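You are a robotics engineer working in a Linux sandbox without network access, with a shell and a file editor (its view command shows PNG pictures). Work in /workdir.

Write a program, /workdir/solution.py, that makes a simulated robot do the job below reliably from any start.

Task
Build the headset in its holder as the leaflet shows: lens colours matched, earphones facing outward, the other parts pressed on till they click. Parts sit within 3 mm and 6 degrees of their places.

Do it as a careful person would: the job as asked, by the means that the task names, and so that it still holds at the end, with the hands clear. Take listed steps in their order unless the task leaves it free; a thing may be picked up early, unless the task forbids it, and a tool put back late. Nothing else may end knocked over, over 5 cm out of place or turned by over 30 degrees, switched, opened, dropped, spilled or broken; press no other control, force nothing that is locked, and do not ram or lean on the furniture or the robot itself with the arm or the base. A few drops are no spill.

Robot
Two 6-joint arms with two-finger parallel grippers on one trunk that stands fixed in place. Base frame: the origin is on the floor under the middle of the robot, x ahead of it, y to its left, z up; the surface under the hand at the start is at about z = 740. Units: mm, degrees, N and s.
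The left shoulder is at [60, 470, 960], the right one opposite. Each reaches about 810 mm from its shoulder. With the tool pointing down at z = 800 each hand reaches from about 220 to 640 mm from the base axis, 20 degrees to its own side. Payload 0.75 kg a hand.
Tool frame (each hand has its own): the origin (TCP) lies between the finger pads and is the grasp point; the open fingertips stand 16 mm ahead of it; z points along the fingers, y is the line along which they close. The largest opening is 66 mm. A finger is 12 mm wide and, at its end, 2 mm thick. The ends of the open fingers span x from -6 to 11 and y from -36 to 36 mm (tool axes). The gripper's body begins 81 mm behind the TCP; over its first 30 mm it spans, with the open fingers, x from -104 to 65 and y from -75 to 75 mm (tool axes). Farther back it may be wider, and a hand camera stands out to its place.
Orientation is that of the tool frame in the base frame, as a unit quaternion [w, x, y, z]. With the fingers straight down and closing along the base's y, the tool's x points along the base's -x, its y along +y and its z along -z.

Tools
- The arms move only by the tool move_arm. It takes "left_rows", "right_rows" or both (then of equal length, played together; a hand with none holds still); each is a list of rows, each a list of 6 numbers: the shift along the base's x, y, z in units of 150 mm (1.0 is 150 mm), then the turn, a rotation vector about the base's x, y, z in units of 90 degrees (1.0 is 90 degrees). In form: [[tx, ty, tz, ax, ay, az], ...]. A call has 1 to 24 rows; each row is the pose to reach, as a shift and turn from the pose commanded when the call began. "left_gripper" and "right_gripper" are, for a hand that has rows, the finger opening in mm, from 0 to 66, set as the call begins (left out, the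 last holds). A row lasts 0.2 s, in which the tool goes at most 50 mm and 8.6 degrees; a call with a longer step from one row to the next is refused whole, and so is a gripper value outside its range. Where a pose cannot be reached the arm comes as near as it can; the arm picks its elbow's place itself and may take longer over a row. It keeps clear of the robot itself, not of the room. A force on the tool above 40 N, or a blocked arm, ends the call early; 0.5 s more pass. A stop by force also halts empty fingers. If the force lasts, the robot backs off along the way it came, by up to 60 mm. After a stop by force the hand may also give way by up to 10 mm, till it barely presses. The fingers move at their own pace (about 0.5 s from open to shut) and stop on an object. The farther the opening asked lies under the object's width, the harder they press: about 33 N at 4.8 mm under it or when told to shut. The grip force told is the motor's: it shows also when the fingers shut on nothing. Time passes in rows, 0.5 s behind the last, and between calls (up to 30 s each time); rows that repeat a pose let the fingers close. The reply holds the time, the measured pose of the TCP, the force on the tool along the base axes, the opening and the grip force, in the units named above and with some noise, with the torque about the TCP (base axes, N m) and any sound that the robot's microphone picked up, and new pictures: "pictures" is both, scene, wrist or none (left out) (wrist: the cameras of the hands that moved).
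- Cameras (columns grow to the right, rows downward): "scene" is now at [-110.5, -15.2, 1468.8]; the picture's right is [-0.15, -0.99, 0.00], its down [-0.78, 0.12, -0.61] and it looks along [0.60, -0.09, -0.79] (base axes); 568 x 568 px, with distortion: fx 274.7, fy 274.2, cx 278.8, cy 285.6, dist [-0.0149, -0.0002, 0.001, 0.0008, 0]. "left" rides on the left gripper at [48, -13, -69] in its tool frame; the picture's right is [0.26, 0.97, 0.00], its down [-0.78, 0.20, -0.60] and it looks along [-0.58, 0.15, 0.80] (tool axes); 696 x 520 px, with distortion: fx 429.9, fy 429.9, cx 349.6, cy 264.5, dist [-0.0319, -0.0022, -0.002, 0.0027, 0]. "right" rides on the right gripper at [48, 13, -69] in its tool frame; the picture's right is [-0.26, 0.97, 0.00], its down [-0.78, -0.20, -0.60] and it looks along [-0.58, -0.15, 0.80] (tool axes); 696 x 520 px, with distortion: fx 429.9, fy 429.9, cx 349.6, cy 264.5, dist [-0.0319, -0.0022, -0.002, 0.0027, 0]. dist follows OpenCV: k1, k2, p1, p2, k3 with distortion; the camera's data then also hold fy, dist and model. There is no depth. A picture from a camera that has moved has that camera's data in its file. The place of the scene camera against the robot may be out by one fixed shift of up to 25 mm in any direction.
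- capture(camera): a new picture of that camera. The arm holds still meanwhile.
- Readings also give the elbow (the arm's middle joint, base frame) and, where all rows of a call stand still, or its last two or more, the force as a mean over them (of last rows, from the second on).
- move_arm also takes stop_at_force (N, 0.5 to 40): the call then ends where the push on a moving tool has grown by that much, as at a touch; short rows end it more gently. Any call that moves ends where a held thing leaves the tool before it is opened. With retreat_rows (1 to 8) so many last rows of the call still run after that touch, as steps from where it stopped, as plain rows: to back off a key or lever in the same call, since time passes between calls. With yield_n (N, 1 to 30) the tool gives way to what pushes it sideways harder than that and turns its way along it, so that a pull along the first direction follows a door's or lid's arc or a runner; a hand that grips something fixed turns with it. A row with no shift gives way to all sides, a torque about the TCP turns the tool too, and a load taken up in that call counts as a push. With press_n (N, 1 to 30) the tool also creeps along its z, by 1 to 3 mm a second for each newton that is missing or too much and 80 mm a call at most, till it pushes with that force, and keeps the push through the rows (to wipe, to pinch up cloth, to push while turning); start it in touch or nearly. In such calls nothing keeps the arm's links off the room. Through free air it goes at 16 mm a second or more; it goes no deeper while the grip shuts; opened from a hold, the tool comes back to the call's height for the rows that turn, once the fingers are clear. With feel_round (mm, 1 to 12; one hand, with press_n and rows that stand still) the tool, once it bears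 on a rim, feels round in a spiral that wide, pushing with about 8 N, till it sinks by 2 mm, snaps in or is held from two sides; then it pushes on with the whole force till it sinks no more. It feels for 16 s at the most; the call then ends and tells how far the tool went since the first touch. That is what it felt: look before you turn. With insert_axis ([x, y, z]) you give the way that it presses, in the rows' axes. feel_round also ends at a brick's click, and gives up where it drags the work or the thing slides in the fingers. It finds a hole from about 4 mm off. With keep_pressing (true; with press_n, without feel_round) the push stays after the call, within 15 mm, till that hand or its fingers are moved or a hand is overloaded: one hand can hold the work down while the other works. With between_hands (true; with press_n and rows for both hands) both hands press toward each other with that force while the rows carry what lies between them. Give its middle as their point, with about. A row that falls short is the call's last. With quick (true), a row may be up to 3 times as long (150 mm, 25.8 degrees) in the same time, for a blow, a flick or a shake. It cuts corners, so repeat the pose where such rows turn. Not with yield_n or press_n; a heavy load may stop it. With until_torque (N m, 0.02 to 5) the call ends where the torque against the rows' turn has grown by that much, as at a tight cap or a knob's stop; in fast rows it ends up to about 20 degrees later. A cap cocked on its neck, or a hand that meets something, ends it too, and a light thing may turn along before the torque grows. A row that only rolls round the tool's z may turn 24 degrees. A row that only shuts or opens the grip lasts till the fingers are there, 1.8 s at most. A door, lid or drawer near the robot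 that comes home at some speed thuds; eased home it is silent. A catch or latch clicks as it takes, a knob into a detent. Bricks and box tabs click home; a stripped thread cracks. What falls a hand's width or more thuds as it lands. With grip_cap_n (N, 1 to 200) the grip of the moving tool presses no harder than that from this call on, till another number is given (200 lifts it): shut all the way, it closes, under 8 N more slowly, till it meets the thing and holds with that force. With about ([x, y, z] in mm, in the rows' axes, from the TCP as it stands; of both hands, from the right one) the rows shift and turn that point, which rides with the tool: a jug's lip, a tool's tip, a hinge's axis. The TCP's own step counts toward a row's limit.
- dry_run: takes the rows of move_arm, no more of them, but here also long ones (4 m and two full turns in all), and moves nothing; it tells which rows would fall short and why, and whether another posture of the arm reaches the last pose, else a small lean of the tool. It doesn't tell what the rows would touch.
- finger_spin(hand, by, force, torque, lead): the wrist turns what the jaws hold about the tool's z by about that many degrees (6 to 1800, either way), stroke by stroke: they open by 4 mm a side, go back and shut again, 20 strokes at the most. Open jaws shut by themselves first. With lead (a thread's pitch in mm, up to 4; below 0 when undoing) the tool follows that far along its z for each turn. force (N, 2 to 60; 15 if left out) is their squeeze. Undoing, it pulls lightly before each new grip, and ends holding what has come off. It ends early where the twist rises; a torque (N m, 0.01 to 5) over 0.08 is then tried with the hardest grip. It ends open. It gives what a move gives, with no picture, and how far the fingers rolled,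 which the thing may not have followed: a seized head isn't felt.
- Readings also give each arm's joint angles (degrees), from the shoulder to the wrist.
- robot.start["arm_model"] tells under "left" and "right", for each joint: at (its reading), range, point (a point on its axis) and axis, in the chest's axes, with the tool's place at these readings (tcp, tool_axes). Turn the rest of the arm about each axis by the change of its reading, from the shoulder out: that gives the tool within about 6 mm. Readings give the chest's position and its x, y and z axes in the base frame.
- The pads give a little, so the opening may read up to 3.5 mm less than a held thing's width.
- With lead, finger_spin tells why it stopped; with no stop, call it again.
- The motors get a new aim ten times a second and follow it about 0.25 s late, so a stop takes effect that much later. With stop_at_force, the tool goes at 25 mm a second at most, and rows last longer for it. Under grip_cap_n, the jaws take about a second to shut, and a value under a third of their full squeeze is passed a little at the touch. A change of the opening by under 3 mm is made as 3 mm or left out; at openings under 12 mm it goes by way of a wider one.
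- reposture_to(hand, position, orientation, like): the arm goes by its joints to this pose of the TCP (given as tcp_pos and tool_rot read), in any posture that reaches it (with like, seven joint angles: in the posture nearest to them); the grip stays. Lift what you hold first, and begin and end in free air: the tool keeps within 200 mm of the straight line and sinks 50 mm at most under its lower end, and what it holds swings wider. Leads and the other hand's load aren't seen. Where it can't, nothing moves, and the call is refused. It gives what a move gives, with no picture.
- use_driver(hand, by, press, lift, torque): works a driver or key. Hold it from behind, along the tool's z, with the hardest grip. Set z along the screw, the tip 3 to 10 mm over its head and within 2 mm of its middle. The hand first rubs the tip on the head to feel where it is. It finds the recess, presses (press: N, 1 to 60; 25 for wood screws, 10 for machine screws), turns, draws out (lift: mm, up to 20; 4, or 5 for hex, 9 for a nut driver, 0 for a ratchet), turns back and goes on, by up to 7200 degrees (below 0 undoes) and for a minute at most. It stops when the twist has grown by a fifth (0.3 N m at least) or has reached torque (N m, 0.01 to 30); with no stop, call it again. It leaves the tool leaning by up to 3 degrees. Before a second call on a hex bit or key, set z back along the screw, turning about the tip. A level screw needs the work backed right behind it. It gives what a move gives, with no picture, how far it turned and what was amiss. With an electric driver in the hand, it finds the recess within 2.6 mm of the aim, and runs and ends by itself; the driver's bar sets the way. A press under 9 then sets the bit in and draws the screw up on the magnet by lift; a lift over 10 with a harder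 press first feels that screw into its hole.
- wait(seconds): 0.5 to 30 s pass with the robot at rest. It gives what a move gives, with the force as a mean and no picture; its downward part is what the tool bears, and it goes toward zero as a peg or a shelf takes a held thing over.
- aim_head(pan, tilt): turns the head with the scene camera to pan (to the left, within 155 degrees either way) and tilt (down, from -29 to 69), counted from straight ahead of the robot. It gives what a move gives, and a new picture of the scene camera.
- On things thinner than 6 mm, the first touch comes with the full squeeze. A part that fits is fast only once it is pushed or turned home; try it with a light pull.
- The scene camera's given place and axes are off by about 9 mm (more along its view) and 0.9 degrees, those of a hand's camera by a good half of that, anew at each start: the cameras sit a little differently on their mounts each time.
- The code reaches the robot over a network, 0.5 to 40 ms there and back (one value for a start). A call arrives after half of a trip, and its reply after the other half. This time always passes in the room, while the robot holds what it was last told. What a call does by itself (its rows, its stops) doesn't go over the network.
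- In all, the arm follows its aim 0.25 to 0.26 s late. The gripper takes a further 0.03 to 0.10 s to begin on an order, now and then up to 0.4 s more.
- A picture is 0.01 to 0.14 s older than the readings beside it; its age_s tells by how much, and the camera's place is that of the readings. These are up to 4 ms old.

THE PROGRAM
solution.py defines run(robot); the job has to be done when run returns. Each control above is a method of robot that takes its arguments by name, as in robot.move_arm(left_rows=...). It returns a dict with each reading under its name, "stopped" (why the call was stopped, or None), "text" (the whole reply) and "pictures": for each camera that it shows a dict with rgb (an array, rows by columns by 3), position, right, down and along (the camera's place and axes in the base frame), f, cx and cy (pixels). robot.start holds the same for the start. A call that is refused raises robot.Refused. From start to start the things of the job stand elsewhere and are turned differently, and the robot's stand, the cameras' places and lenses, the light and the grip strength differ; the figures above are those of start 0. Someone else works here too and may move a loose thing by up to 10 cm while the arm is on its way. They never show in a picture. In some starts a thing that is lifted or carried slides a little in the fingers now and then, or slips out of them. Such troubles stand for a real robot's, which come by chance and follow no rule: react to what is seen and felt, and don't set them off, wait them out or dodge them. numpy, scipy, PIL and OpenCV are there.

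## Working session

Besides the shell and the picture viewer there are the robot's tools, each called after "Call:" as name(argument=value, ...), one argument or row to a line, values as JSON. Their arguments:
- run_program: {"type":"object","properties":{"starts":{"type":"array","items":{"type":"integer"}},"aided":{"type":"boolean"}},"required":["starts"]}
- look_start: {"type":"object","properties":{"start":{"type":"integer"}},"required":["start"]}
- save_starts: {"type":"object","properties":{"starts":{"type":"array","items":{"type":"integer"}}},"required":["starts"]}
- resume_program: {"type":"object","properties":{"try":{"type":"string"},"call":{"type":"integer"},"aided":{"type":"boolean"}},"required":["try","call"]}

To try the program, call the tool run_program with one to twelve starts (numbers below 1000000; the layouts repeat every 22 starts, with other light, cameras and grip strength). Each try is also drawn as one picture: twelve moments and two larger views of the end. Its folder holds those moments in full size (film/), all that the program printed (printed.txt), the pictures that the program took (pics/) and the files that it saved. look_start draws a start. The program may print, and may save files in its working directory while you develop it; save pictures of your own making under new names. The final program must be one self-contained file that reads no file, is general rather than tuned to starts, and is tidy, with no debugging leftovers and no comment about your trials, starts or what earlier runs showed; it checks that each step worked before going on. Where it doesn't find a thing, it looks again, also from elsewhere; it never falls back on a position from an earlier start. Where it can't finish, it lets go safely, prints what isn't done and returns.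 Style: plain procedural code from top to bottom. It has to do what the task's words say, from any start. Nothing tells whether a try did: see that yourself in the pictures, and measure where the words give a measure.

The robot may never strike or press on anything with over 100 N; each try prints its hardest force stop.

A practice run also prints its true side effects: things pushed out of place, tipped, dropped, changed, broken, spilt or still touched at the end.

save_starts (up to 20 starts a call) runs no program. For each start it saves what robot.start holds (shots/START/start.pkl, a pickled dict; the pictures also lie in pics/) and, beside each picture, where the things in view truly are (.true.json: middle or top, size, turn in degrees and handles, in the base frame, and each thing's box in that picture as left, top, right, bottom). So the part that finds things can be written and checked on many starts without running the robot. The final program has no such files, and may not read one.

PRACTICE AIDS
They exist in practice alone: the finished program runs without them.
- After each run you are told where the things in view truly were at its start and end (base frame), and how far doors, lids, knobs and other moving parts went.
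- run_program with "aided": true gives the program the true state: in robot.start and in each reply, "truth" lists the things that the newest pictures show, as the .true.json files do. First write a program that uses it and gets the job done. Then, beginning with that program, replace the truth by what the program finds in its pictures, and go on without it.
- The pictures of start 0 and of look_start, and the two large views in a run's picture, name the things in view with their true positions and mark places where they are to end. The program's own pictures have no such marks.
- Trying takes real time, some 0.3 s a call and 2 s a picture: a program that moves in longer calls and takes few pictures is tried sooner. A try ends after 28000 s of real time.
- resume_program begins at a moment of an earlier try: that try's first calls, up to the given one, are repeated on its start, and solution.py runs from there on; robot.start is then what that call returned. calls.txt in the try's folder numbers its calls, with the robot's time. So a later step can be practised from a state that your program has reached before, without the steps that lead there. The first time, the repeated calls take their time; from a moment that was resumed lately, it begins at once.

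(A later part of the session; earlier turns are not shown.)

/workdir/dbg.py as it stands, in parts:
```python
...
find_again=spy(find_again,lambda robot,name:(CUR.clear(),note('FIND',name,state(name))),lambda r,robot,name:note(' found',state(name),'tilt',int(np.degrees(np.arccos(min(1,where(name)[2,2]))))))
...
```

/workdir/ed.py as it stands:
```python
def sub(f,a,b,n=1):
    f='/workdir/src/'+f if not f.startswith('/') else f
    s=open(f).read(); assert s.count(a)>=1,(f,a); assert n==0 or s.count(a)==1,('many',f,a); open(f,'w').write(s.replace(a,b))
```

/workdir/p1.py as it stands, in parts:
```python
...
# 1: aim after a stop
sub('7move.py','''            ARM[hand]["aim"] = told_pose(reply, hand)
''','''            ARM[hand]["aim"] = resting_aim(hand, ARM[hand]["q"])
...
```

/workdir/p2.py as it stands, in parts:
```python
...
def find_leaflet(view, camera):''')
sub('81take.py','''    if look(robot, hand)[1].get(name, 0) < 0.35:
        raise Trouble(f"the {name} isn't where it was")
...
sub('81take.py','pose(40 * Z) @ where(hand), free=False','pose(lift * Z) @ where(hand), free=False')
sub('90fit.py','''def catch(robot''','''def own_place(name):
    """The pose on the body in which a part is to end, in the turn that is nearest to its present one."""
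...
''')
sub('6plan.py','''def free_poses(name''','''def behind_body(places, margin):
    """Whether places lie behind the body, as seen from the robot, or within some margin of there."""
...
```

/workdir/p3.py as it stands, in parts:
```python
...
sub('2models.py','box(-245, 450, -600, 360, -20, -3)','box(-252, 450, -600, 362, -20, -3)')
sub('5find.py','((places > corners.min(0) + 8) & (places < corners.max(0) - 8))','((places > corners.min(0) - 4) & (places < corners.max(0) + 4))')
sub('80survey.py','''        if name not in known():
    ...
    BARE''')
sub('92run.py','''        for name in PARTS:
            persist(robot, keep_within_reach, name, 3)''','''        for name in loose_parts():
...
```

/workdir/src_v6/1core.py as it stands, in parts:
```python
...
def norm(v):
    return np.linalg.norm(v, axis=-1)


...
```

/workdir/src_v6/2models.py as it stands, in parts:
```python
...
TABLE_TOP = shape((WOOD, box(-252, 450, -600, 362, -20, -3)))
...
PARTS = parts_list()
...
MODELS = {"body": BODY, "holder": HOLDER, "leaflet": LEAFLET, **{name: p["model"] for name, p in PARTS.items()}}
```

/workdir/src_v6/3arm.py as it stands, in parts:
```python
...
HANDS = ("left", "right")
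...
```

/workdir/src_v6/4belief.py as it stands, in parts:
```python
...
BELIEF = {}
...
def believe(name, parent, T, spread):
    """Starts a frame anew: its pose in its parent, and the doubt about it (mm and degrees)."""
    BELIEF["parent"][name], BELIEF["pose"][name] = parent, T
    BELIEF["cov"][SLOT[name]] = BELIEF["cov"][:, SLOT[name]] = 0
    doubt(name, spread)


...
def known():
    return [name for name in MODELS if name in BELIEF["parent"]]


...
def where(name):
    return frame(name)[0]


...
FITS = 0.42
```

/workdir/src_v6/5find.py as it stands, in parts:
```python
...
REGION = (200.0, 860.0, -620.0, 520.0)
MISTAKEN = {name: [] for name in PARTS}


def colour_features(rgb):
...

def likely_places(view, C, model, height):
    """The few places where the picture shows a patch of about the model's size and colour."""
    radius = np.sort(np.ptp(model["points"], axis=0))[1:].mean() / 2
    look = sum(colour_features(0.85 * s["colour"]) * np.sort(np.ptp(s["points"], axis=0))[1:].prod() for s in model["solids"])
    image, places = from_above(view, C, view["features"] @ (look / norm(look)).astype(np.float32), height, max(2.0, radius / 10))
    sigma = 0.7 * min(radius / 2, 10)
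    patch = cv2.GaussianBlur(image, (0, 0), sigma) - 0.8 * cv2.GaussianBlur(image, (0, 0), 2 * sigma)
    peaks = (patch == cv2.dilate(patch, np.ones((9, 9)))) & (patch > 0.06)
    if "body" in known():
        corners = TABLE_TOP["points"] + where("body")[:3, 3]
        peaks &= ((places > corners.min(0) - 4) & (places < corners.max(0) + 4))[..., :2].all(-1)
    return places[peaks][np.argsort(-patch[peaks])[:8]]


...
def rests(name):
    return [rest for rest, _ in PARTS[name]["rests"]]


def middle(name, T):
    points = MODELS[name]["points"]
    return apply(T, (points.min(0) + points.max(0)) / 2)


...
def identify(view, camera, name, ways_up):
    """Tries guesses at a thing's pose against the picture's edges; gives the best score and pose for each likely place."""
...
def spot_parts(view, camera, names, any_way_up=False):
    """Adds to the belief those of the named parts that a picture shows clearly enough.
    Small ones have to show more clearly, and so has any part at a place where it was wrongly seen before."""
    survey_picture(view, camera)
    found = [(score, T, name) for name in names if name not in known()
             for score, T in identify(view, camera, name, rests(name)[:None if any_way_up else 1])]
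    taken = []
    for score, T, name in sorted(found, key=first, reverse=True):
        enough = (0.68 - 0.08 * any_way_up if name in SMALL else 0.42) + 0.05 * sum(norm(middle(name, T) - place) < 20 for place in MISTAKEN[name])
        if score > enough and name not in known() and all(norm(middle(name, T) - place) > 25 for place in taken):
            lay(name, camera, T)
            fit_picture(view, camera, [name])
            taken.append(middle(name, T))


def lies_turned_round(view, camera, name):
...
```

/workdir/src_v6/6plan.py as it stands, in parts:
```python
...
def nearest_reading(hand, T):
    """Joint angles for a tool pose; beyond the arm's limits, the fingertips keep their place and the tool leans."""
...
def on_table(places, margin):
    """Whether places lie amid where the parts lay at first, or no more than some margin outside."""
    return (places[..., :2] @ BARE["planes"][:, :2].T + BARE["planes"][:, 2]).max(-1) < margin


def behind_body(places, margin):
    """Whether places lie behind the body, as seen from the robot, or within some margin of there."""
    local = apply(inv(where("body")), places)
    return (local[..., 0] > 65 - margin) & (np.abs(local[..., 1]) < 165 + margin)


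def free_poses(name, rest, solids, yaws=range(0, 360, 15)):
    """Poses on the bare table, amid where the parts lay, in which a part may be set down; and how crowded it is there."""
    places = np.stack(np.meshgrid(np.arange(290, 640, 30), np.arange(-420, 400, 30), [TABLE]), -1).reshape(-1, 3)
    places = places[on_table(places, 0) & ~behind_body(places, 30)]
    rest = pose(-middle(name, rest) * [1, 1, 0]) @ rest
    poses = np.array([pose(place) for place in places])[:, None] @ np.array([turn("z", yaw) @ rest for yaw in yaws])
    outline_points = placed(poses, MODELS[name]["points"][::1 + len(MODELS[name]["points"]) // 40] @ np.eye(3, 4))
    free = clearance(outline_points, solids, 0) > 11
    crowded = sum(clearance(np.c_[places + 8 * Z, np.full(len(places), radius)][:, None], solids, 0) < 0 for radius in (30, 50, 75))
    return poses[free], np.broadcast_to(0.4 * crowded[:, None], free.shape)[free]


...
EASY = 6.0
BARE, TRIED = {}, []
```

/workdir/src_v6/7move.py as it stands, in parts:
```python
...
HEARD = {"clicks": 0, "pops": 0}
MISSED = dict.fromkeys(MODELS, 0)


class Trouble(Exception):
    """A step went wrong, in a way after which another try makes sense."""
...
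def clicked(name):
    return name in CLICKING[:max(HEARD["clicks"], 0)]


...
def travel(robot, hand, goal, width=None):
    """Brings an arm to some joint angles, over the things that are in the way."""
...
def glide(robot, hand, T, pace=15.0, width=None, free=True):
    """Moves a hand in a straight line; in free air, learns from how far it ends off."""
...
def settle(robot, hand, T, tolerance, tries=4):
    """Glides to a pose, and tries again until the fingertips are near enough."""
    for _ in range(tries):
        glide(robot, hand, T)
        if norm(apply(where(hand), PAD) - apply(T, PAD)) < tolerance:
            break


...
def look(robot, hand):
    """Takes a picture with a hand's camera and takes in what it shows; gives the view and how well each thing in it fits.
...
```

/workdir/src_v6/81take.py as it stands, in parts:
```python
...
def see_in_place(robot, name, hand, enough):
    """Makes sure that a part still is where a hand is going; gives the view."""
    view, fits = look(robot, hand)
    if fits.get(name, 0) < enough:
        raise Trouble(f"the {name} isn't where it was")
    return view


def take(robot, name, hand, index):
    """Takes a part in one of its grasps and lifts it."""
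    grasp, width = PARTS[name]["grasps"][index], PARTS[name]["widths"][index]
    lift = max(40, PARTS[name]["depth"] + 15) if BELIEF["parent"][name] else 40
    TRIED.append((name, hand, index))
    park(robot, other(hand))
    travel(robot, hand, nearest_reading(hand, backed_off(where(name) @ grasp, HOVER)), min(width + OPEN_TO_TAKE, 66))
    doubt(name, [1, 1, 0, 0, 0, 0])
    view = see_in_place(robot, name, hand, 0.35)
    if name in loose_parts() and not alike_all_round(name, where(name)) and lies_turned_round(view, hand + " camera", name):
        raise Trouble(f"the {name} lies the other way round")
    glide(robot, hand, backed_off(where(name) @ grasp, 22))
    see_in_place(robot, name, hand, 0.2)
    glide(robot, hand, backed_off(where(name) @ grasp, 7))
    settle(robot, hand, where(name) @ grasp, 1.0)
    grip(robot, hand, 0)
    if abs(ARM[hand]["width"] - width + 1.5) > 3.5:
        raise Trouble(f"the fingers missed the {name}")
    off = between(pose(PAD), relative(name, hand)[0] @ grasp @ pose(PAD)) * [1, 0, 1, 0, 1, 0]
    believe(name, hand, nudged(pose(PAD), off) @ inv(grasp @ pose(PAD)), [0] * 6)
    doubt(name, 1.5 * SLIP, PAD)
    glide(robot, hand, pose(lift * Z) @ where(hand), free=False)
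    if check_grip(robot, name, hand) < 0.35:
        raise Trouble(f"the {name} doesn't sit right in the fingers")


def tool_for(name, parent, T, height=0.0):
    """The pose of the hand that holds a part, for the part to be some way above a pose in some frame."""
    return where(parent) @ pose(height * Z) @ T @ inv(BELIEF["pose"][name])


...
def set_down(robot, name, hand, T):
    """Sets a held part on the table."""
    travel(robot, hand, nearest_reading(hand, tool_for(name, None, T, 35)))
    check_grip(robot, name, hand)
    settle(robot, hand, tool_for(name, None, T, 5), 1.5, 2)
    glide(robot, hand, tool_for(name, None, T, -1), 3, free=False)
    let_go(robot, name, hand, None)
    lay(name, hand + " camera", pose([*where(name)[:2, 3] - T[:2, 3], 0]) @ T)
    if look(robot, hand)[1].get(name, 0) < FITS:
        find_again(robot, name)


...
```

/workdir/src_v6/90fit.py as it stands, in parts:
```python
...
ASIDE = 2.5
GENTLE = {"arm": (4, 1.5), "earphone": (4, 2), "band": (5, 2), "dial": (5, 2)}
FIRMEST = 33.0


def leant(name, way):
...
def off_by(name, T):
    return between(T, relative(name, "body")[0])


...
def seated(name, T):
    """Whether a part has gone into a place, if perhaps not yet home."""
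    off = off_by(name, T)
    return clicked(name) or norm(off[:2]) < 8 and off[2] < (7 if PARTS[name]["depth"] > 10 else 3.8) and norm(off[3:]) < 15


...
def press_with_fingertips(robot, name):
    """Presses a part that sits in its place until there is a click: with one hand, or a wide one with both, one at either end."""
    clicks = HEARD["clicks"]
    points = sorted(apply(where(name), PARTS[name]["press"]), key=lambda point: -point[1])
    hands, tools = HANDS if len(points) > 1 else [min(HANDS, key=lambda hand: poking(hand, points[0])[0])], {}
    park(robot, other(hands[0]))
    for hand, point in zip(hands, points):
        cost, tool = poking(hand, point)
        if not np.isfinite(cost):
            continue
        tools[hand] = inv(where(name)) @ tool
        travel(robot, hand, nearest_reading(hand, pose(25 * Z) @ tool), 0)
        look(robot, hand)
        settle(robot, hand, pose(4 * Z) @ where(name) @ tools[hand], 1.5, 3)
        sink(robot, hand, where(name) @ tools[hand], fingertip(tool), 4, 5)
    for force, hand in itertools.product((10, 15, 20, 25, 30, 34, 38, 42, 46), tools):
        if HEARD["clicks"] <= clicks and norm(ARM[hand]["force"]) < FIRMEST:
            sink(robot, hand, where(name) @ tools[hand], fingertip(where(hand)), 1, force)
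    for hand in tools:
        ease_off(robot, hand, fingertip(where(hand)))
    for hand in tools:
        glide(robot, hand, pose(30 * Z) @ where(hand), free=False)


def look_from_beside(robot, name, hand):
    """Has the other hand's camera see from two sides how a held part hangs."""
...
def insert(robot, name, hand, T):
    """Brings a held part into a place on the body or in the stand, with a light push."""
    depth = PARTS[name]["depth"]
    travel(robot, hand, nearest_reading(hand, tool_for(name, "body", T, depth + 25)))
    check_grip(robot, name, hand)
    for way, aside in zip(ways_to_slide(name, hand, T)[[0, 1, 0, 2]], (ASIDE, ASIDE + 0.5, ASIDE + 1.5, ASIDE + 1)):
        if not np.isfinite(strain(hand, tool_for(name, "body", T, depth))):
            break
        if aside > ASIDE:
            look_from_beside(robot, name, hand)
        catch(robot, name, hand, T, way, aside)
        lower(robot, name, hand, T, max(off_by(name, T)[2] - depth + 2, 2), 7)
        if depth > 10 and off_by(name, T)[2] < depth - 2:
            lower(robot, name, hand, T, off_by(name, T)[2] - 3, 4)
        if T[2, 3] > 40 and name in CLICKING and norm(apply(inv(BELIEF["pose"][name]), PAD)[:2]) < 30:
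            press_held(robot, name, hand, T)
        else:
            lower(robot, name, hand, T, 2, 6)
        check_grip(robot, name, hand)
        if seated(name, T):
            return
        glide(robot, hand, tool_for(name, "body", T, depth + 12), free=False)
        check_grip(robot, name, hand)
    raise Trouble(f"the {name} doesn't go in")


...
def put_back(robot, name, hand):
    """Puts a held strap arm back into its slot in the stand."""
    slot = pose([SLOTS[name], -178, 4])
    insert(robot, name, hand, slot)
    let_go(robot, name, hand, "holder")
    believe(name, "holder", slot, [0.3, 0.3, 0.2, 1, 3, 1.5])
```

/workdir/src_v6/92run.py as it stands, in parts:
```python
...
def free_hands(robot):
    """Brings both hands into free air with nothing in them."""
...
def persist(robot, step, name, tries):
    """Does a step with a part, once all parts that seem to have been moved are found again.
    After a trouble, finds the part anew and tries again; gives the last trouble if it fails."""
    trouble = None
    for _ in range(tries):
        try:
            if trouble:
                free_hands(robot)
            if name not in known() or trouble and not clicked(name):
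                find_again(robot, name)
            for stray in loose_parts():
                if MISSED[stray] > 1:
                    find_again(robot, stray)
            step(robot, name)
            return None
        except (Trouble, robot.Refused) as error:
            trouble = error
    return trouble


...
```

```bash
cd /workdir; cat > e8.py <<'EOF'
from ed import sub
# A: the work area
sub('5find.py','''MISTAKEN = {name: [] for name in PARTS}
''','''WORK_AREA = np.array([(-256, -520), (400, 366)])
MISTAKEN = {name: [] for name in PARTS}
''')
sub('5find.py','''    if "body" in known():
        corners = TABLE_TOP["points"] + where("body")[:3, 3]
        peaks &= ((places > corners.min(0) - 4) & (places < corners.max(0) + 4))[..., :2].all(-1)
''','''    if "body" in known():
        peaks &= in_work_area(places)
''')
sub('5find.py','''def likely_places(''','''def in_work_area(places):
    local = places[..., :2] - where("body")[:2, 3]
    return ((local > WORK_AREA[0]) & (local < WORK_AREA[1])).all(-1)


def likely_places(''')
sub('5find.py','''             for score, T in identify(view, camera, name, rests(name)[:None if any_way_up else 1])]''',
'''             for score, T in identify(view, camera, name, rests(name)[:None if any_way_up else 1]) if in_work_area(middle(name, T))]''')
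# B: one sighting isn't enough
sub('5find.py','''"""Adds to the belief those of the named parts that a picture shows clearly enough.''','''"""Adds to the belief those of the named parts that a picture shows clearly enough; a later picture has to confirm them.''')
sub('5find.py','''            taken.append(middle(name, T))
''','''            taken.append(middle(name, T))
            MISSED[name] = 2
''')
sub('7move.py','''MISSED = dict.fromkeys(MODELS, 0)
''','')
sub('5find.py','''MISTAKEN = {name: [] for name in PARTS}
''','''MISTAKEN = {name: [] for name in PARTS}
MISSED = dict.fromkeys(MODELS, 0)
''')
# C: places where setting down failed
sub('6plan.py','''    places = places[on_table(places, 0) & ~behind_body(places, 30)]
''','''    places = places[on_table(places, 0) & ~behind_body(places, 30) & (norm(places[:, None] - np.reshape(BLOCKED, (-1, 3))) > 70).all(1)]
''')
sub('6plan.py','BARE, TRIED = {}, []','BARE, TRIED, BLOCKED = {}, [], []')
sub('81take.py','''    """Sets a held part on the table."""''','''    """Sets a held part on the table. A place where it doesn't come down isn't chosen again."""''')
sub('81take.py','''    settle(robot, hand, tool_for(name, None, T, 5), 1.5, 2)
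    glide(robot, hand, tool_for(name, None, T, -1), 3, free=False)
''','''    BLOCKED.append(middle(name, T))
    settle(robot, hand, tool_for(name, None, T, 5), 1.5, 2)
    glide(robot, hand, tool_for(name, None, T, -1), 3, free=False)
    if middle(name, where(name))[2] > middle(name, T)[2] + 6:
        raise Trouble(f"something lies under the {name}")
    BLOCKED.pop()
''')
# D
sub('92run.py','''            if trouble:
                free_hands(robot)
''','''            if trouble or any(map(held_by, HANDS)):
                free_hands(robot)
''')
# E
sub('90fit.py','''FIRMEST = 33.0
''','''FIRMEST = 33.0
CAUGHT, PRESSED = set(), set()
''')
sub('90fit.py','''    """Whether a part has gone into a place, if perhaps not yet home."""
    off = off_by(name, T)
    return clicked(name) or norm(off[:2]) < 8 and off[2] < (7 if PARTS[name]["depth"] > 10 else 3.8) and norm(off[3:]) < 15
''','''    """Whether a part has gone into a place, if perhaps not yet home. One that has been pressed in vain has not."""
    off, play = off_by(name, T), 8 if BELIEF["parent"][name] in HANDS else 3.5
    near = norm(off[:2]) < play and off[2] < (7 if PARTS[name]["depth"] > 10 else 3.8) and norm(off[3:]) < 15
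    return clicked(name) or near and name not in PRESSED
'''.replace('play','leeway'))
sub('90fit.py','''    for force, hand in itertools.product((10, 15''','''    PRESSED.add(name)
    for force, hand in itertools.product((10, 15''')
sub('90fit.py','''    depth = PARTS[name]["depth"]
    travel(robot, hand, nearest_reading(hand, tool_for(name, "body", T, depth + 25)))
''','''    depth = PARTS[name]["depth"]
    travel(robot, hand, nearest_reading(hand, tool_for(name, "body", T, depth + 25)))
''')
sub('90fit.py','''        if aside > ASIDE:
            look_from_beside(robot, name, hand)
''','''        if name in CAUGHT:
            look_from_beside(robot, name, hand)
        CAUGHT.add(name)
''')
sub('90fit.py','''"""Brings a held part into a place on the body or in the stand, with a light push."""''','''"""Brings a held part into a place on the body or in the stand, with a light push. Any further try begins with a look from beside."""''')
sub('92run.py','''        take(robot, name, hand, index)
        if parent:''','''        take(robot, name, hand, index)
        PRESSED.discard(name)
        if parent:''')
# F
sub('81take.py','see_in_place(robot, name, hand, 0.35)','see_in_place(robot, name, hand, 0.3)')
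sub('90fit.py','''    believe(name, "holder", slot, [0.3, 0.3, 0.2, 1, 3, 1.5])
''','''    believe(name, "holder", slot, [0.3, 0.3, 0.2, 1.5, 4, 1.5])
    if look(robot, hand)[1].get(name, 0) < FITS:
        find_again(robot, name)
''')
EOF
python3 e8.py && python3 build.py dbg.py && python3 -c "import lib; print(len(lib.PARTS))"; diff -r src src_v6 | head -150
```

```text
12
diff -r src/5find.py src_v6/5find.py
4d3
< WORK_AREA = np.array([(-256, -520), (400, 366)])
6d4
< MISSED = dict.fromkeys(MODELS, 0)
41,45d38
< def in_work_area(places):
<     local = places[..., :2] - where("body")[:2, 3]
<     return ((local > WORK_AREA[0]) & (local < WORK_AREA[1])).all(-1)
< 
< 
55c48,49
<         peaks &= in_work_area(places)
---
>         corners = TABLE_TOP["points"] + where("body")[:3, 3]
>         peaks &= ((places > corners.min(0) - 4) & (places < corners.max(0) + 4))[..., :2].all(-1)
147c141
<     """Adds to the belief those of the named parts that a picture shows clearly enough; a later picture has to confirm them.
---
>     """Adds to the belief those of the named parts that a picture shows clearly enough.
151c145
<              for score, T in identify(view, camera, name, rests(name)[:None if any_way_up else 1]) if in_work_area(middle(name, T))]
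---
>              for score, T in identify(view, camera, name, rests(name)[:None if any_way_up else 1])]
159d152
<             MISSED[name] = 2
diff -r src/6plan.py src_v6/6plan.py
184c184
<     places = places[on_table(places, 0) & ~behind_body(places, 30) & (norm(places[:, None] - np.reshape(BLOCKED, (-1, 3))) > 70).all(1)]
---
>     places = places[on_table(places, 0) & ~behind_body(places, 30)]
236c236
< BARE, TRIED, BLOCKED = {}, [], []
---
> BARE, TRIED = {}, []
diff -r src/7move.py src_v6/7move.py
7a8
> MISSED = dict.fromkeys(MODELS, 0)
diff -r src/81take.py src_v6/81take.py
41c41
<     view = see_in_place(robot, name, hand, 0.3)
---
>     view = see_in_place(robot, name, hand, 0.35)
73c73
<     """Sets a held part on the table. A place where it doesn't come down isn't chosen again."""
---
>     """Sets a held part on the table."""
76d75
<     BLOCKED.append(middle(name, T))
79,81d77
<     if middle(name, where(name))[2] > middle(name, T)[2] + 6:
<         raise Trouble(f"something lies under the {name}")
<     BLOCKED.pop()
diff -r src/90fit.py src_v6/90fit.py
8d7
< CAUGHT, PRESSED = set(), set()
51,54c50,52
<     """Whether a part has gone into a place, if perhaps not yet home. One that has been pressed in vain has not."""
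<     off, leeway = off_by(name, T), 8 if BELIEF["parent"][name] in HANDS else 3.5
<     near = norm(off[:2]) < leeway and off[2] < (7 if PARTS[name]["depth"] > 10 else 3.8) and norm(off[3:]) < 15
<     return clicked(name) or near and name not in PRESSED
---
>     """Whether a part has gone into a place, if perhaps not yet home."""
>     off = off_by(name, T)
>     return clicked(name) or norm(off[:2]) < 8 and off[2] < (7 if PARTS[name]["depth"] > 10 else 3.8) and norm(off[3:]) < 15
139d136
<     PRESSED.add(name)
161c158
<     """Brings a held part into a place on the body or in the stand, with a light push. Any further try begins with a look from beside."""
---
>     """Brings a held part into a place on the body or in the stand, with a light push."""
168c165
<         if name in CAUGHT:
---
>         if aside > ASIDE:
170d166
<         CAUGHT.add(name)
201,203c197
<     believe(name, "holder", slot, [0.3, 0.3, 0.2, 1.5, 4, 1.5])
<     if look(robot, hand)[1].get(name, 0) < FITS:
<         find_again(robot, name)
---
>     believe(name, "holder", slot, [0.3, 0.3, 0.2, 1, 3, 1.5])
diff -r src/92run.py src_v6/92run.py
59d58
<         PRESSED.discard(name)
76c75
<             if trouble or any(map(held_by, HANDS)):
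---
>             if trouble:
```

```bash
cd /workdir; echo 025_start140 > RUNS; cat RUNS; head -c 600 runs/025_start140/calls.txt
```

```text
025_start140
1 2.6 s move_arm
2 5.1 s move_arm
3 6.2 s aim_head
4 10.6 s move_arm
5 11.5 s move_arm
6 11.5 s capture
7 12.5 s move_arm
8 12.5 s capture
9 13.5 s move_arm
10 13.5 s capture
11 15.9 s move_arm
12 16.0 s capture
13 26.6 s move_arm
14 26.6 s capture
15 31.5 s move_arm
16 31.5 s capture
17 33.8 s move_arm
18 33.9 s capture
19 37.9 s move_arm
20 37.9 s capture
21 40.5 s move_arm
22 40.5 s capture
23 42.7 s move_arm
24 42.7 s capture
25 46.1 s move_arm
26 48.7 s move_arm
27 49.6 s move_arm
28 49.6 s capture
29 50.6 s move_arm
30 50.6 s capture
31 51.6 s move_arm
32 51.6 s capture
33 54.0 s move_ar
```

Call:
resume_program(
  try="025_start140",
  call=220,
)

```text
start 140: the program ran to its end; ended at 729 s after 247 calls; force stops 0; side effects: none; picture: runs/026_start140/film.png
truly, at the start (base frame, mm): earphone middle [349.0, -229.0, 758.0], turned -9.0 degrees; earphone middle [409.0, -308.0, 758.0], turned 124.0 degrees; nose guard middle [387.0, -143.0, 749.0], turned 97.0 degrees; blue lens barrel middle [350.0, 351.0, 753.0], turned -160.0 degrees; orange lens barrel middle [358.0, 147.0, 753.0], turned -57.0 degrees; blue lens ring middle [371.0, 45.0, 745.0], turned -147.0 degrees; orange lens ring middle [284.0, -77.0, 745.0], turned 127.0 degrees; face cushion middle [493.0, 306.0, 759.0], turned 180.0 degrees; strap arm middle [417.0, -143.0, 808.0], turned 0.0 degrees; strap arm middle [477.0, -143.0, 808.0], turned 0.0 degrees; head band middle [639.0, -188.0, 761.0], turned -9.0 degrees; strap dial middle [548.0, 191.0, 747.0], turned -105.0 degrees; headset body middle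 [497.0, 35.0, 777.0], turned -90.0 degrees; leaflet middle [780.0, 113.0, 873.0], turned -101.0 degrees
truly, at the end (base frame, mm): earphone middle [496.0, -58.0, 856.0], turned -91.0 degrees; earphone middle [496.0, 127.0, 856.0], turned 91.0 degrees; nose guard middle [462.0, 35.0, 800.0], turned 89.0 degrees; blue lens barrel middle [499.0, 67.0, 801.0], turned -39.0 degrees; orange lens barrel middle [499.0, 3.0, 801.0], turned -115.0 degrees; blue lens ring middle [499.0, 67.0, 814.0], turned -116.0 degrees; orange lens ring middle [499.0, 3.0, 814.0], turned -172.0 degrees; face cushion middle [496.0, 35.0, 807.0], turned -90.0 degrees; strap arm middle [496.0, 122.0, 852.0], turned 91.0 degrees; strap arm middle [496.0, -52.0, 852.0], turned -91.0 degrees; head band middle [496.0, 35.0, 943.0], turned 90.0 degrees; strap dial middle [496.0, 35.0, 985.0], turned -43.0 degrees; short divider middle [557.0, -530.0, 766.0], turned -90.0 degrees; short divider middle [597.0, -530.0, 766.0], turned -90.0 degrees; long divider middle [637.0, -530.0, 766.0], turned -90.0 degrees
```

```bash
cd /workdir; grep -v '] obs' runs/026_start140/notes.txt | head -70 | cut -c1-170
```

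```text
[0 340] resumed 025_start140 220 build face cushion 0.26
[0 340] MARK build face cushion
[0 340] PLAN face cushion 3.35 left 758 body [ 0.  0. 48.] 
[0 340] TAKE face cushion left 758 lean 14
[9 349]  grip 0.69 8.1 [491. 322. 792.]  
[9 349] INSERT face cushion left lean 15 [ 40.  42.  73.  16.  56. 125.]
[11 354]  grip 0.41 9.2 [-1.4 -0.5 29.5  0.1  0.4 -0.1]  
[11 354]  catch [ 1. -1.]
[15 361]   bear l 6 [-1.  2.  7.] [-3.5  2.2  1.8  1.1  1.6 -0.2]  
[16 363]   bear l 6 [-8.  6.  3.] [ 0.1  1.2 -0.9  1.7  1.9  0.1]  
[17 365]   bear l 8 [ 6. -6.  2.] [ 0.9  0.1 -0.8  0.3  0.2 -0. ]  
[18 365]  grip 0.56 11.1 [ 0.5 -0.1  3.1 -1.5 -0.7 -0.1]  
[19 368]   bear l 7 [-1.  0. 10.] [-0.3  1.2  1.4  0.1 -0.  -0.1]  
[20 370]   bear l 6 [-3.  2. 11.] [ 0.   0.7  1.3  0.1 -0.1 -0.1]  
[21 370]  grip 0.57 11.1 [ 0.6 -0.3  2.2 -0.3 -0.1 -0.1]  
[23 373]  let go [-2.5  2.1 -8.2  0.4  0.7 -0.3]  
[24 373] POKE face cushion
[28 378]   bear l 5 [1. 0. 8.] [ 0.1  0.5  1.   0.6  0.2 -0. ]  
[32 388]   bear r 5 [-3. -2.  9.] [ 0.   0.2  2.  -0.4  0.3 -0.1]  
[33 390]   bear l 10 [-2.  1. 13.] [ 0.   0.2  2.  -0.4  0.3 -0.1]  
[34 392]   ! move_arm snap 
[34 392]   bear r 10 [-3. -3. 12.] [ 0.   0.2  2.  -0.4  0.3 -0.1]  
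[35 394]   bear l 6 [-0.  1. 10.] [ 0.   0.2  2.  -0.4  0.3 -0.1]  
[36 396]   bear r 6 [-5. -5. 10.] [ 0.   0.2  2.  -0.4  0.3 -0.1]  
[38 398] MARK build left strap arm
[38 398] PLAN left strap arm 3.78 left 282 body [ 0. 87. 48.] 
[38 398] TAKE left strap arm left 282 lean 45
[48 412]  grip 0.58 4.9 [ 422. -137.  841.]  
[48 412] INSERT left strap arm left lean 44 [ 51.  30.  94. -58.  41. -85.]
[51 422]  grip 0.7 4.9 [-1.5  1.4 40.7  0.6 -0.2  0.2]  
[51 422]  catch [ 1. -1.]
[55 428]   bear l 4 [ 0. -2.  5.] [-2.9  0.7 17.7  5.8  6.2  0.1]  
[56 430]   bear l 4 [-4.  7.  1.] [-1.   0.5 13.5  6.5  6.7  0.2]  
[57 432]   bear l 6 [ 7. -6. -2.] [-1.2  0.6  8.1  0.   0.7  0.4]  
[58 432]  grip 0.72 4.9 [-0.7  0.4  8.2 -0.1  0.8  0. ]  
[59 434]   bear l 7 [ 4. -4.  3.] [-2.3  1.1  2.2 -0.2  0.6  0.4]  
[60 436]   bear l 4 [ 1. -3.  3.] [-1.   0.   2.1  0.2  0.1 -0.3]  
[61 438]   bear l 12 [ 2. -1.  9.] [-0.8 -0.1  2.  -0.5  0.3  0.5]  
[62 440]   bear l 18 [ 2. -2. 14.] [-0.8 -0.4  1.9 -0.5  0.2  0.4]  
[63 442]   bear l 24 [ 4. -3. 18.] [-1.  -0.   1.8 -1.1  0.5  1. ]  
[64 444]   ! move_arm snap 
[64 444]   bear l 29 [ 4. -4. 22.] [-1.3 -0.3  0.6 -0.7  0.6  0.7]  
[65 446]   bear l 6 [-3.  1.  9.] [-0.6 -1.7  0.5 -0.9  0.5  0.9]  
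[66 446]  grip 0.71 4.9 [ 0.4 -0.2  0.7 -0.2 -0.5  0.5]  
[68 449]  let go [-2.8  2.2 -8.5  0.2  0.4  1. ]  
[69 449] MARK build right strap arm
[69 449] PLAN right strap arm 1.53 right 15 body [  0. -87.  48.] 
[69 449] TAKE right strap arm right 15 lean 22
[81 466]  grip 0.59 4.9 [ 482. -137.  844.]  
[81 466] INSERT right strap arm right lean 22 [  51.   47.   57.  -23.   64. -126.]
[84 475]  grip 0.69 4.9 [-0.1 -1.2 43.2 -0.2 -0.5 -0.2]  
[84 475]  catch [-1. -1.]
[88 482]   bear r 4 [-0. -2.  2.] [ 2.9  3.3 19.7  6.7 -6.3 -0.1]  
[89 484]   bear r 4 [7. 9. 0.] [-0.8 -1.6 14.8  6.2 -5.9 -0.3]  
[90 486]   bear r 6 [-4. -6.  1.] [-1.9 -3.4 12.8  0.   0.8 -0.4]  
[91 486]  grip 0.64 4.9 [-0.7 -0.9 13.7  1.2  0.2 -0.6]  
[92 489]   bear r 7 [-4. -6. -2.] [-2.4 -0.8  3.1 -0.2  0.6  0.1]  
[93 491]   bear r 4 [-6. -6.  1.] [-1.4  0.7  2.5  0.   0.2  0.1]  
[94 493]   bear r 12 [-5. -6. 12.] [-1.   1.9  2.2  0.3  0.3  0. ]  
[95 495]   bear r 18 [-2. -3. 16.] [-0.7  2.2  2.2  0.7  0.4 -0.1]  
[96 497]   bear r 24 [-2. -4. 19.] [-1.6  2.2  1.9  0.7  0.8  0.1]  
[97 499]   ! move_arm snap 
[97 499]   bear r 29 [-2. -5. 22.] [-1.6  0.8  0.4  0.8  1.1 -0.5]  
[98 501]   bear r 6 [1. 2. 6.] [-2.   1.9  0.1  1.3  1.4 -0.6]  
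[99 501]  grip 0.68 4.9 [ 0.1  0.   0.6 -0.1 -0.  -0.6]  
[101 504]  let go [-0.7 -2.1 -3.3 -0.6  0.1 -0.6]  
[102 504] MARK build left earphone
[102 504] PLAN left earphone 2.82 right 12 None [319. -35. 740.] 
[102 504] TAKE left earphone right 12 lean 0
[111 518]  grip 0.76 22.7 [ 414. -303.  797.]  
```

Call:
resume_program(
  try="025_start140",
  call=284,
)

```text
start 140: the program ran to its end; ended at 630 s after 113 calls; force stops 1, the hardest at 42 N; side effects: none; picture: runs/027_start140/film.png
truly, at the start (base frame, mm): earphone middle [349.0, -229.0, 758.0], turned -9.0 degrees; earphone middle [409.0, -308.0, 758.0], turned 124.0 degrees; nose guard middle [387.0, -143.0, 749.0], turned 97.0 degrees; blue lens barrel middle [350.0, 351.0, 753.0], turned -160.0 degrees; orange lens barrel middle [358.0, 147.0, 753.0], turned -57.0 degrees; blue lens ring middle [371.0, 45.0, 745.0], turned -147.0 degrees; orange lens ring middle [284.0, -77.0, 745.0], turned 127.0 degrees; face cushion middle [493.0, 306.0, 759.0], turned 180.0 degrees; strap arm middle [417.0, -143.0, 808.0], turned 0.0 degrees; strap arm middle [477.0, -143.0, 808.0], turned 0.0 degrees; head band middle [639.0, -188.0, 761.0], turned -9.0 degrees; strap dial middle [548.0, 191.0, 747.0], turned -105.0 degrees; headset body middle [497.0, 35.0, 777.0], turned -90.0 degrees; leaflet middle [780.0, 113.0, 873.0], turned -101.0 degrees
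truly, at the end (base frame, mm): earphone middle [349.0, -229.0, 758.0], turned -9.0 degrees; earphone middle [409.0, -308.0, 758.0], turned 124.0 degrees; nose guard middle [462.0, 36.0, 800.0], turned 89.0 degrees; blue lens barrel middle [499.0, 68.0, 801.0], turned -39.0 degrees; orange lens barrel middle [499.0, 4.0, 801.0], turned -115.0 degrees; blue lens ring middle [499.0, 68.0, 814.0], turned -116.0 degrees; orange lens ring middle [499.0, 4.0, 814.0], turned -172.0 degrees; face cushion middle [316.0, -124.0, 759.0], turned -91.0 degrees; strap arm middle [417.0, -143.0, 808.0], turned 0.0 degrees; strap arm middle [477.0, -143.0, 808.0], turned 0.0 degrees; head band middle [639.0, -188.0, 761.0], turned -9.0 degrees; strap dial middle [548.0, 191.0, 747.0], turned -105.0 degrees; short divider middle [557.0, -530.0, 766.0], turned -90.0 degrees; short divider middle [597.0, -530.0, 766.0], turned -90.0 degrees; long divider middle [637.0, -530.0, 766.0], turned -90.0 degrees
Not done: face cushion, left strap arm, right strap arm, left earphone, right earphone, head band, strap dial (the left arm has no free way).
```

```bash
cd /workdir; grep -v '] obs' runs/027_start140/notes.txt | cut -c1-170 | head -120
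```

```text
[0 448] resumed 025_start140 284 build face cushion 0.26
[0 448] MARK build face cushion
[0 448] PLAN face cushion 2.81 left 681 body [ 0.  0. 48.] 
[0 448] TAKE face cushion left 681 lean 22
[13 464]  grip 0.47 11.1 [493.  43. 843.]  
[13 464] INSERT face cushion left lean 22 [ 38.  41.  77.  24.  50. -62.]
[15 466]  grip 0.44 11.1 [-0.   1.  25.4  0.3  0.6 -0.3]  
[15 466]  catch [ 1. -1.]
[20 474]   bear l 6 [-1.  1.  6.] [-2.1  2.2  4.5  0.9  1.5 -0. ]  
[21 476]   bear l 6 [-3.  2.  4.] [ 1.5  0.2  0.3  1.3  1.7 -0.1]  
[22 478]   bear l 8 [ 7. -4.  2.] [ 1.9  0.3  1.2  0.3  0.3 -0.1]  
[23 478]  grip 0.43 11.1 [ 1.6 -1.3  1.9 -1.  -0.6  0. ]  
[24 484]   bear l 7 [-0.  1. 10.] [-0.1  0.9  0.8 -0.1  0.1  0. ]  
[25 486]   bear l 6 [ 1. -1. 12.] [ 0.3  0.1  1.  -0.1 -0.  -0.1]  
[26 486]  grip 0.43 11.1 [ 0.6 -0.1  2.2 -0.4 -0.4  0.1]  
[28 490]  let go [-2.3  3.1 -8.6  0.3  0.4  0. ]  
[29 490] POKE face cushion
[36 502]   bear l 5 [0. 1. 8.] [-0.5  0.5  2.4  0.  -0.8  0.6]  
[42 516]   bear r 5 [7. 7. 0.] [-0.5  0.5  2.4  0.  -0.8  0.6]  
[43 518]   bear l 10 [-0.  0. 12.] [-0.5  0.5  2.4  0.  -0.8  0.6]  
[44 520]   bear r 10 [8. 8. 0.] [-0.5  0.5  2.4  0.  -0.8  0.6]  
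[45 522]   bear l 15 [-0.  0. 16.] [-0.5  0.5  2.4  0.  -0.8  0.6]  
[46 524]   bear r 15 [2. 3. 0.] [-0.5  0.5  2.4  0.  -0.8  0.6]  
[47 526]   bear l 20 [-1.  3. 20.] [-0.5  0.5  2.4  0.  -0.8  0.6]  
[48 528]   bear r 20 [ 1.  1. -0.] [-0.5  0.5  2.4  0.  -0.8  0.6]  
[49 530]   bear l 25 [ 4. -3. 26.] [-0.5  0.5  2.4  0.  -0.8  0.6]  
[50 532]   bear r 25 [8. 7. 1.] [-0.5  0.5  2.4  0.  -0.8  0.6]  
[51 534]   bear l 30 [ 2.  0. 30.] [-0.5  0.5  2.4  0.  -0.8  0.6]  
[52 536]   bear r 30 [9. 8. 2.] [-0.5  0.5  2.4  0.  -0.8  0.6]  
[53 538]   bear l 34 [ 0.  1. 32.] [-0.5  0.5  2.4  0.  -0.8  0.6]  
[54 540]   bear r 34 [8. 7. 0.] [-0.5  0.5  2.4  0.  -0.8  0.6]  
[55 542]   bear l 38 [ 2.  0. 36.] [-0.5  0.5  2.4  0.  -0.8  0.6]  
[56 544]   bear r 38 [ 2.  3. -0.] [-0.5  0.5  2.4  0.  -0.8  0.6]  
[57 546]   bear r 42 [-2. -2.  0.] [-0.5  0.5  2.4  0.  -0.8  0.6]  
[58 547]   bear r 46 [0. 1. 1.] [-0.5  0.5  2.4  0.  -0.8  0.6]  
[59 549]   bear l 6 [1. 1. 8.] [-0.5  0.5  2.4  0.  -0.8  0.6]  
[60 551]   bear r 6 [-1. -1. -4.] [-0.5  0.5  2.4  0.  -0.8  0.6]  
[62 554] TROUBLE the face cushion doesn't click
[68 561] FIND face cushion [499.  42. 809.]  
[73 570]  found [499.  42. 809.]   tilt 1
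[73 570] MARK build face cushion
[73 570] PLAN face cushion 4.03 left 681 body [ 0.  0. 48.] 
[73 570] TAKE face cushion left 681 lean 22
[86 588]  grip 0.42 11.1 [498.  43. 844.]  
[86 588] INSERT face cushion left lean 22 [ 39.  41.  77.  23.  50. -61.]
[88 591]  grip 0.42 11.1 [ 0.9 -0.8 30.1  0.1 -0.2 -0.3]  
[91 599] TROUBLE the right arm stopped: out of reach
[93 600] GET RID face cushion
[93 600] TROUBLE the left arm has no free way
[95 603] GET RID face cushion
[95 603] TROUBLE the left arm has no free way
[97 605] GET RID face cushion
[97 605] TROUBLE the left arm has no free way
[99 608] GET RID face cushion
[99 608] TROUBLE the left arm has no free way
[101 610] GET RID face cushion
[103 614]  grip 0.55 11.1 [ 317. -120.  793.]  
[107 619]  let go [ 321. -121.  760.]  
[113 630] END {'clicks': 5, 'pops': 0}
```

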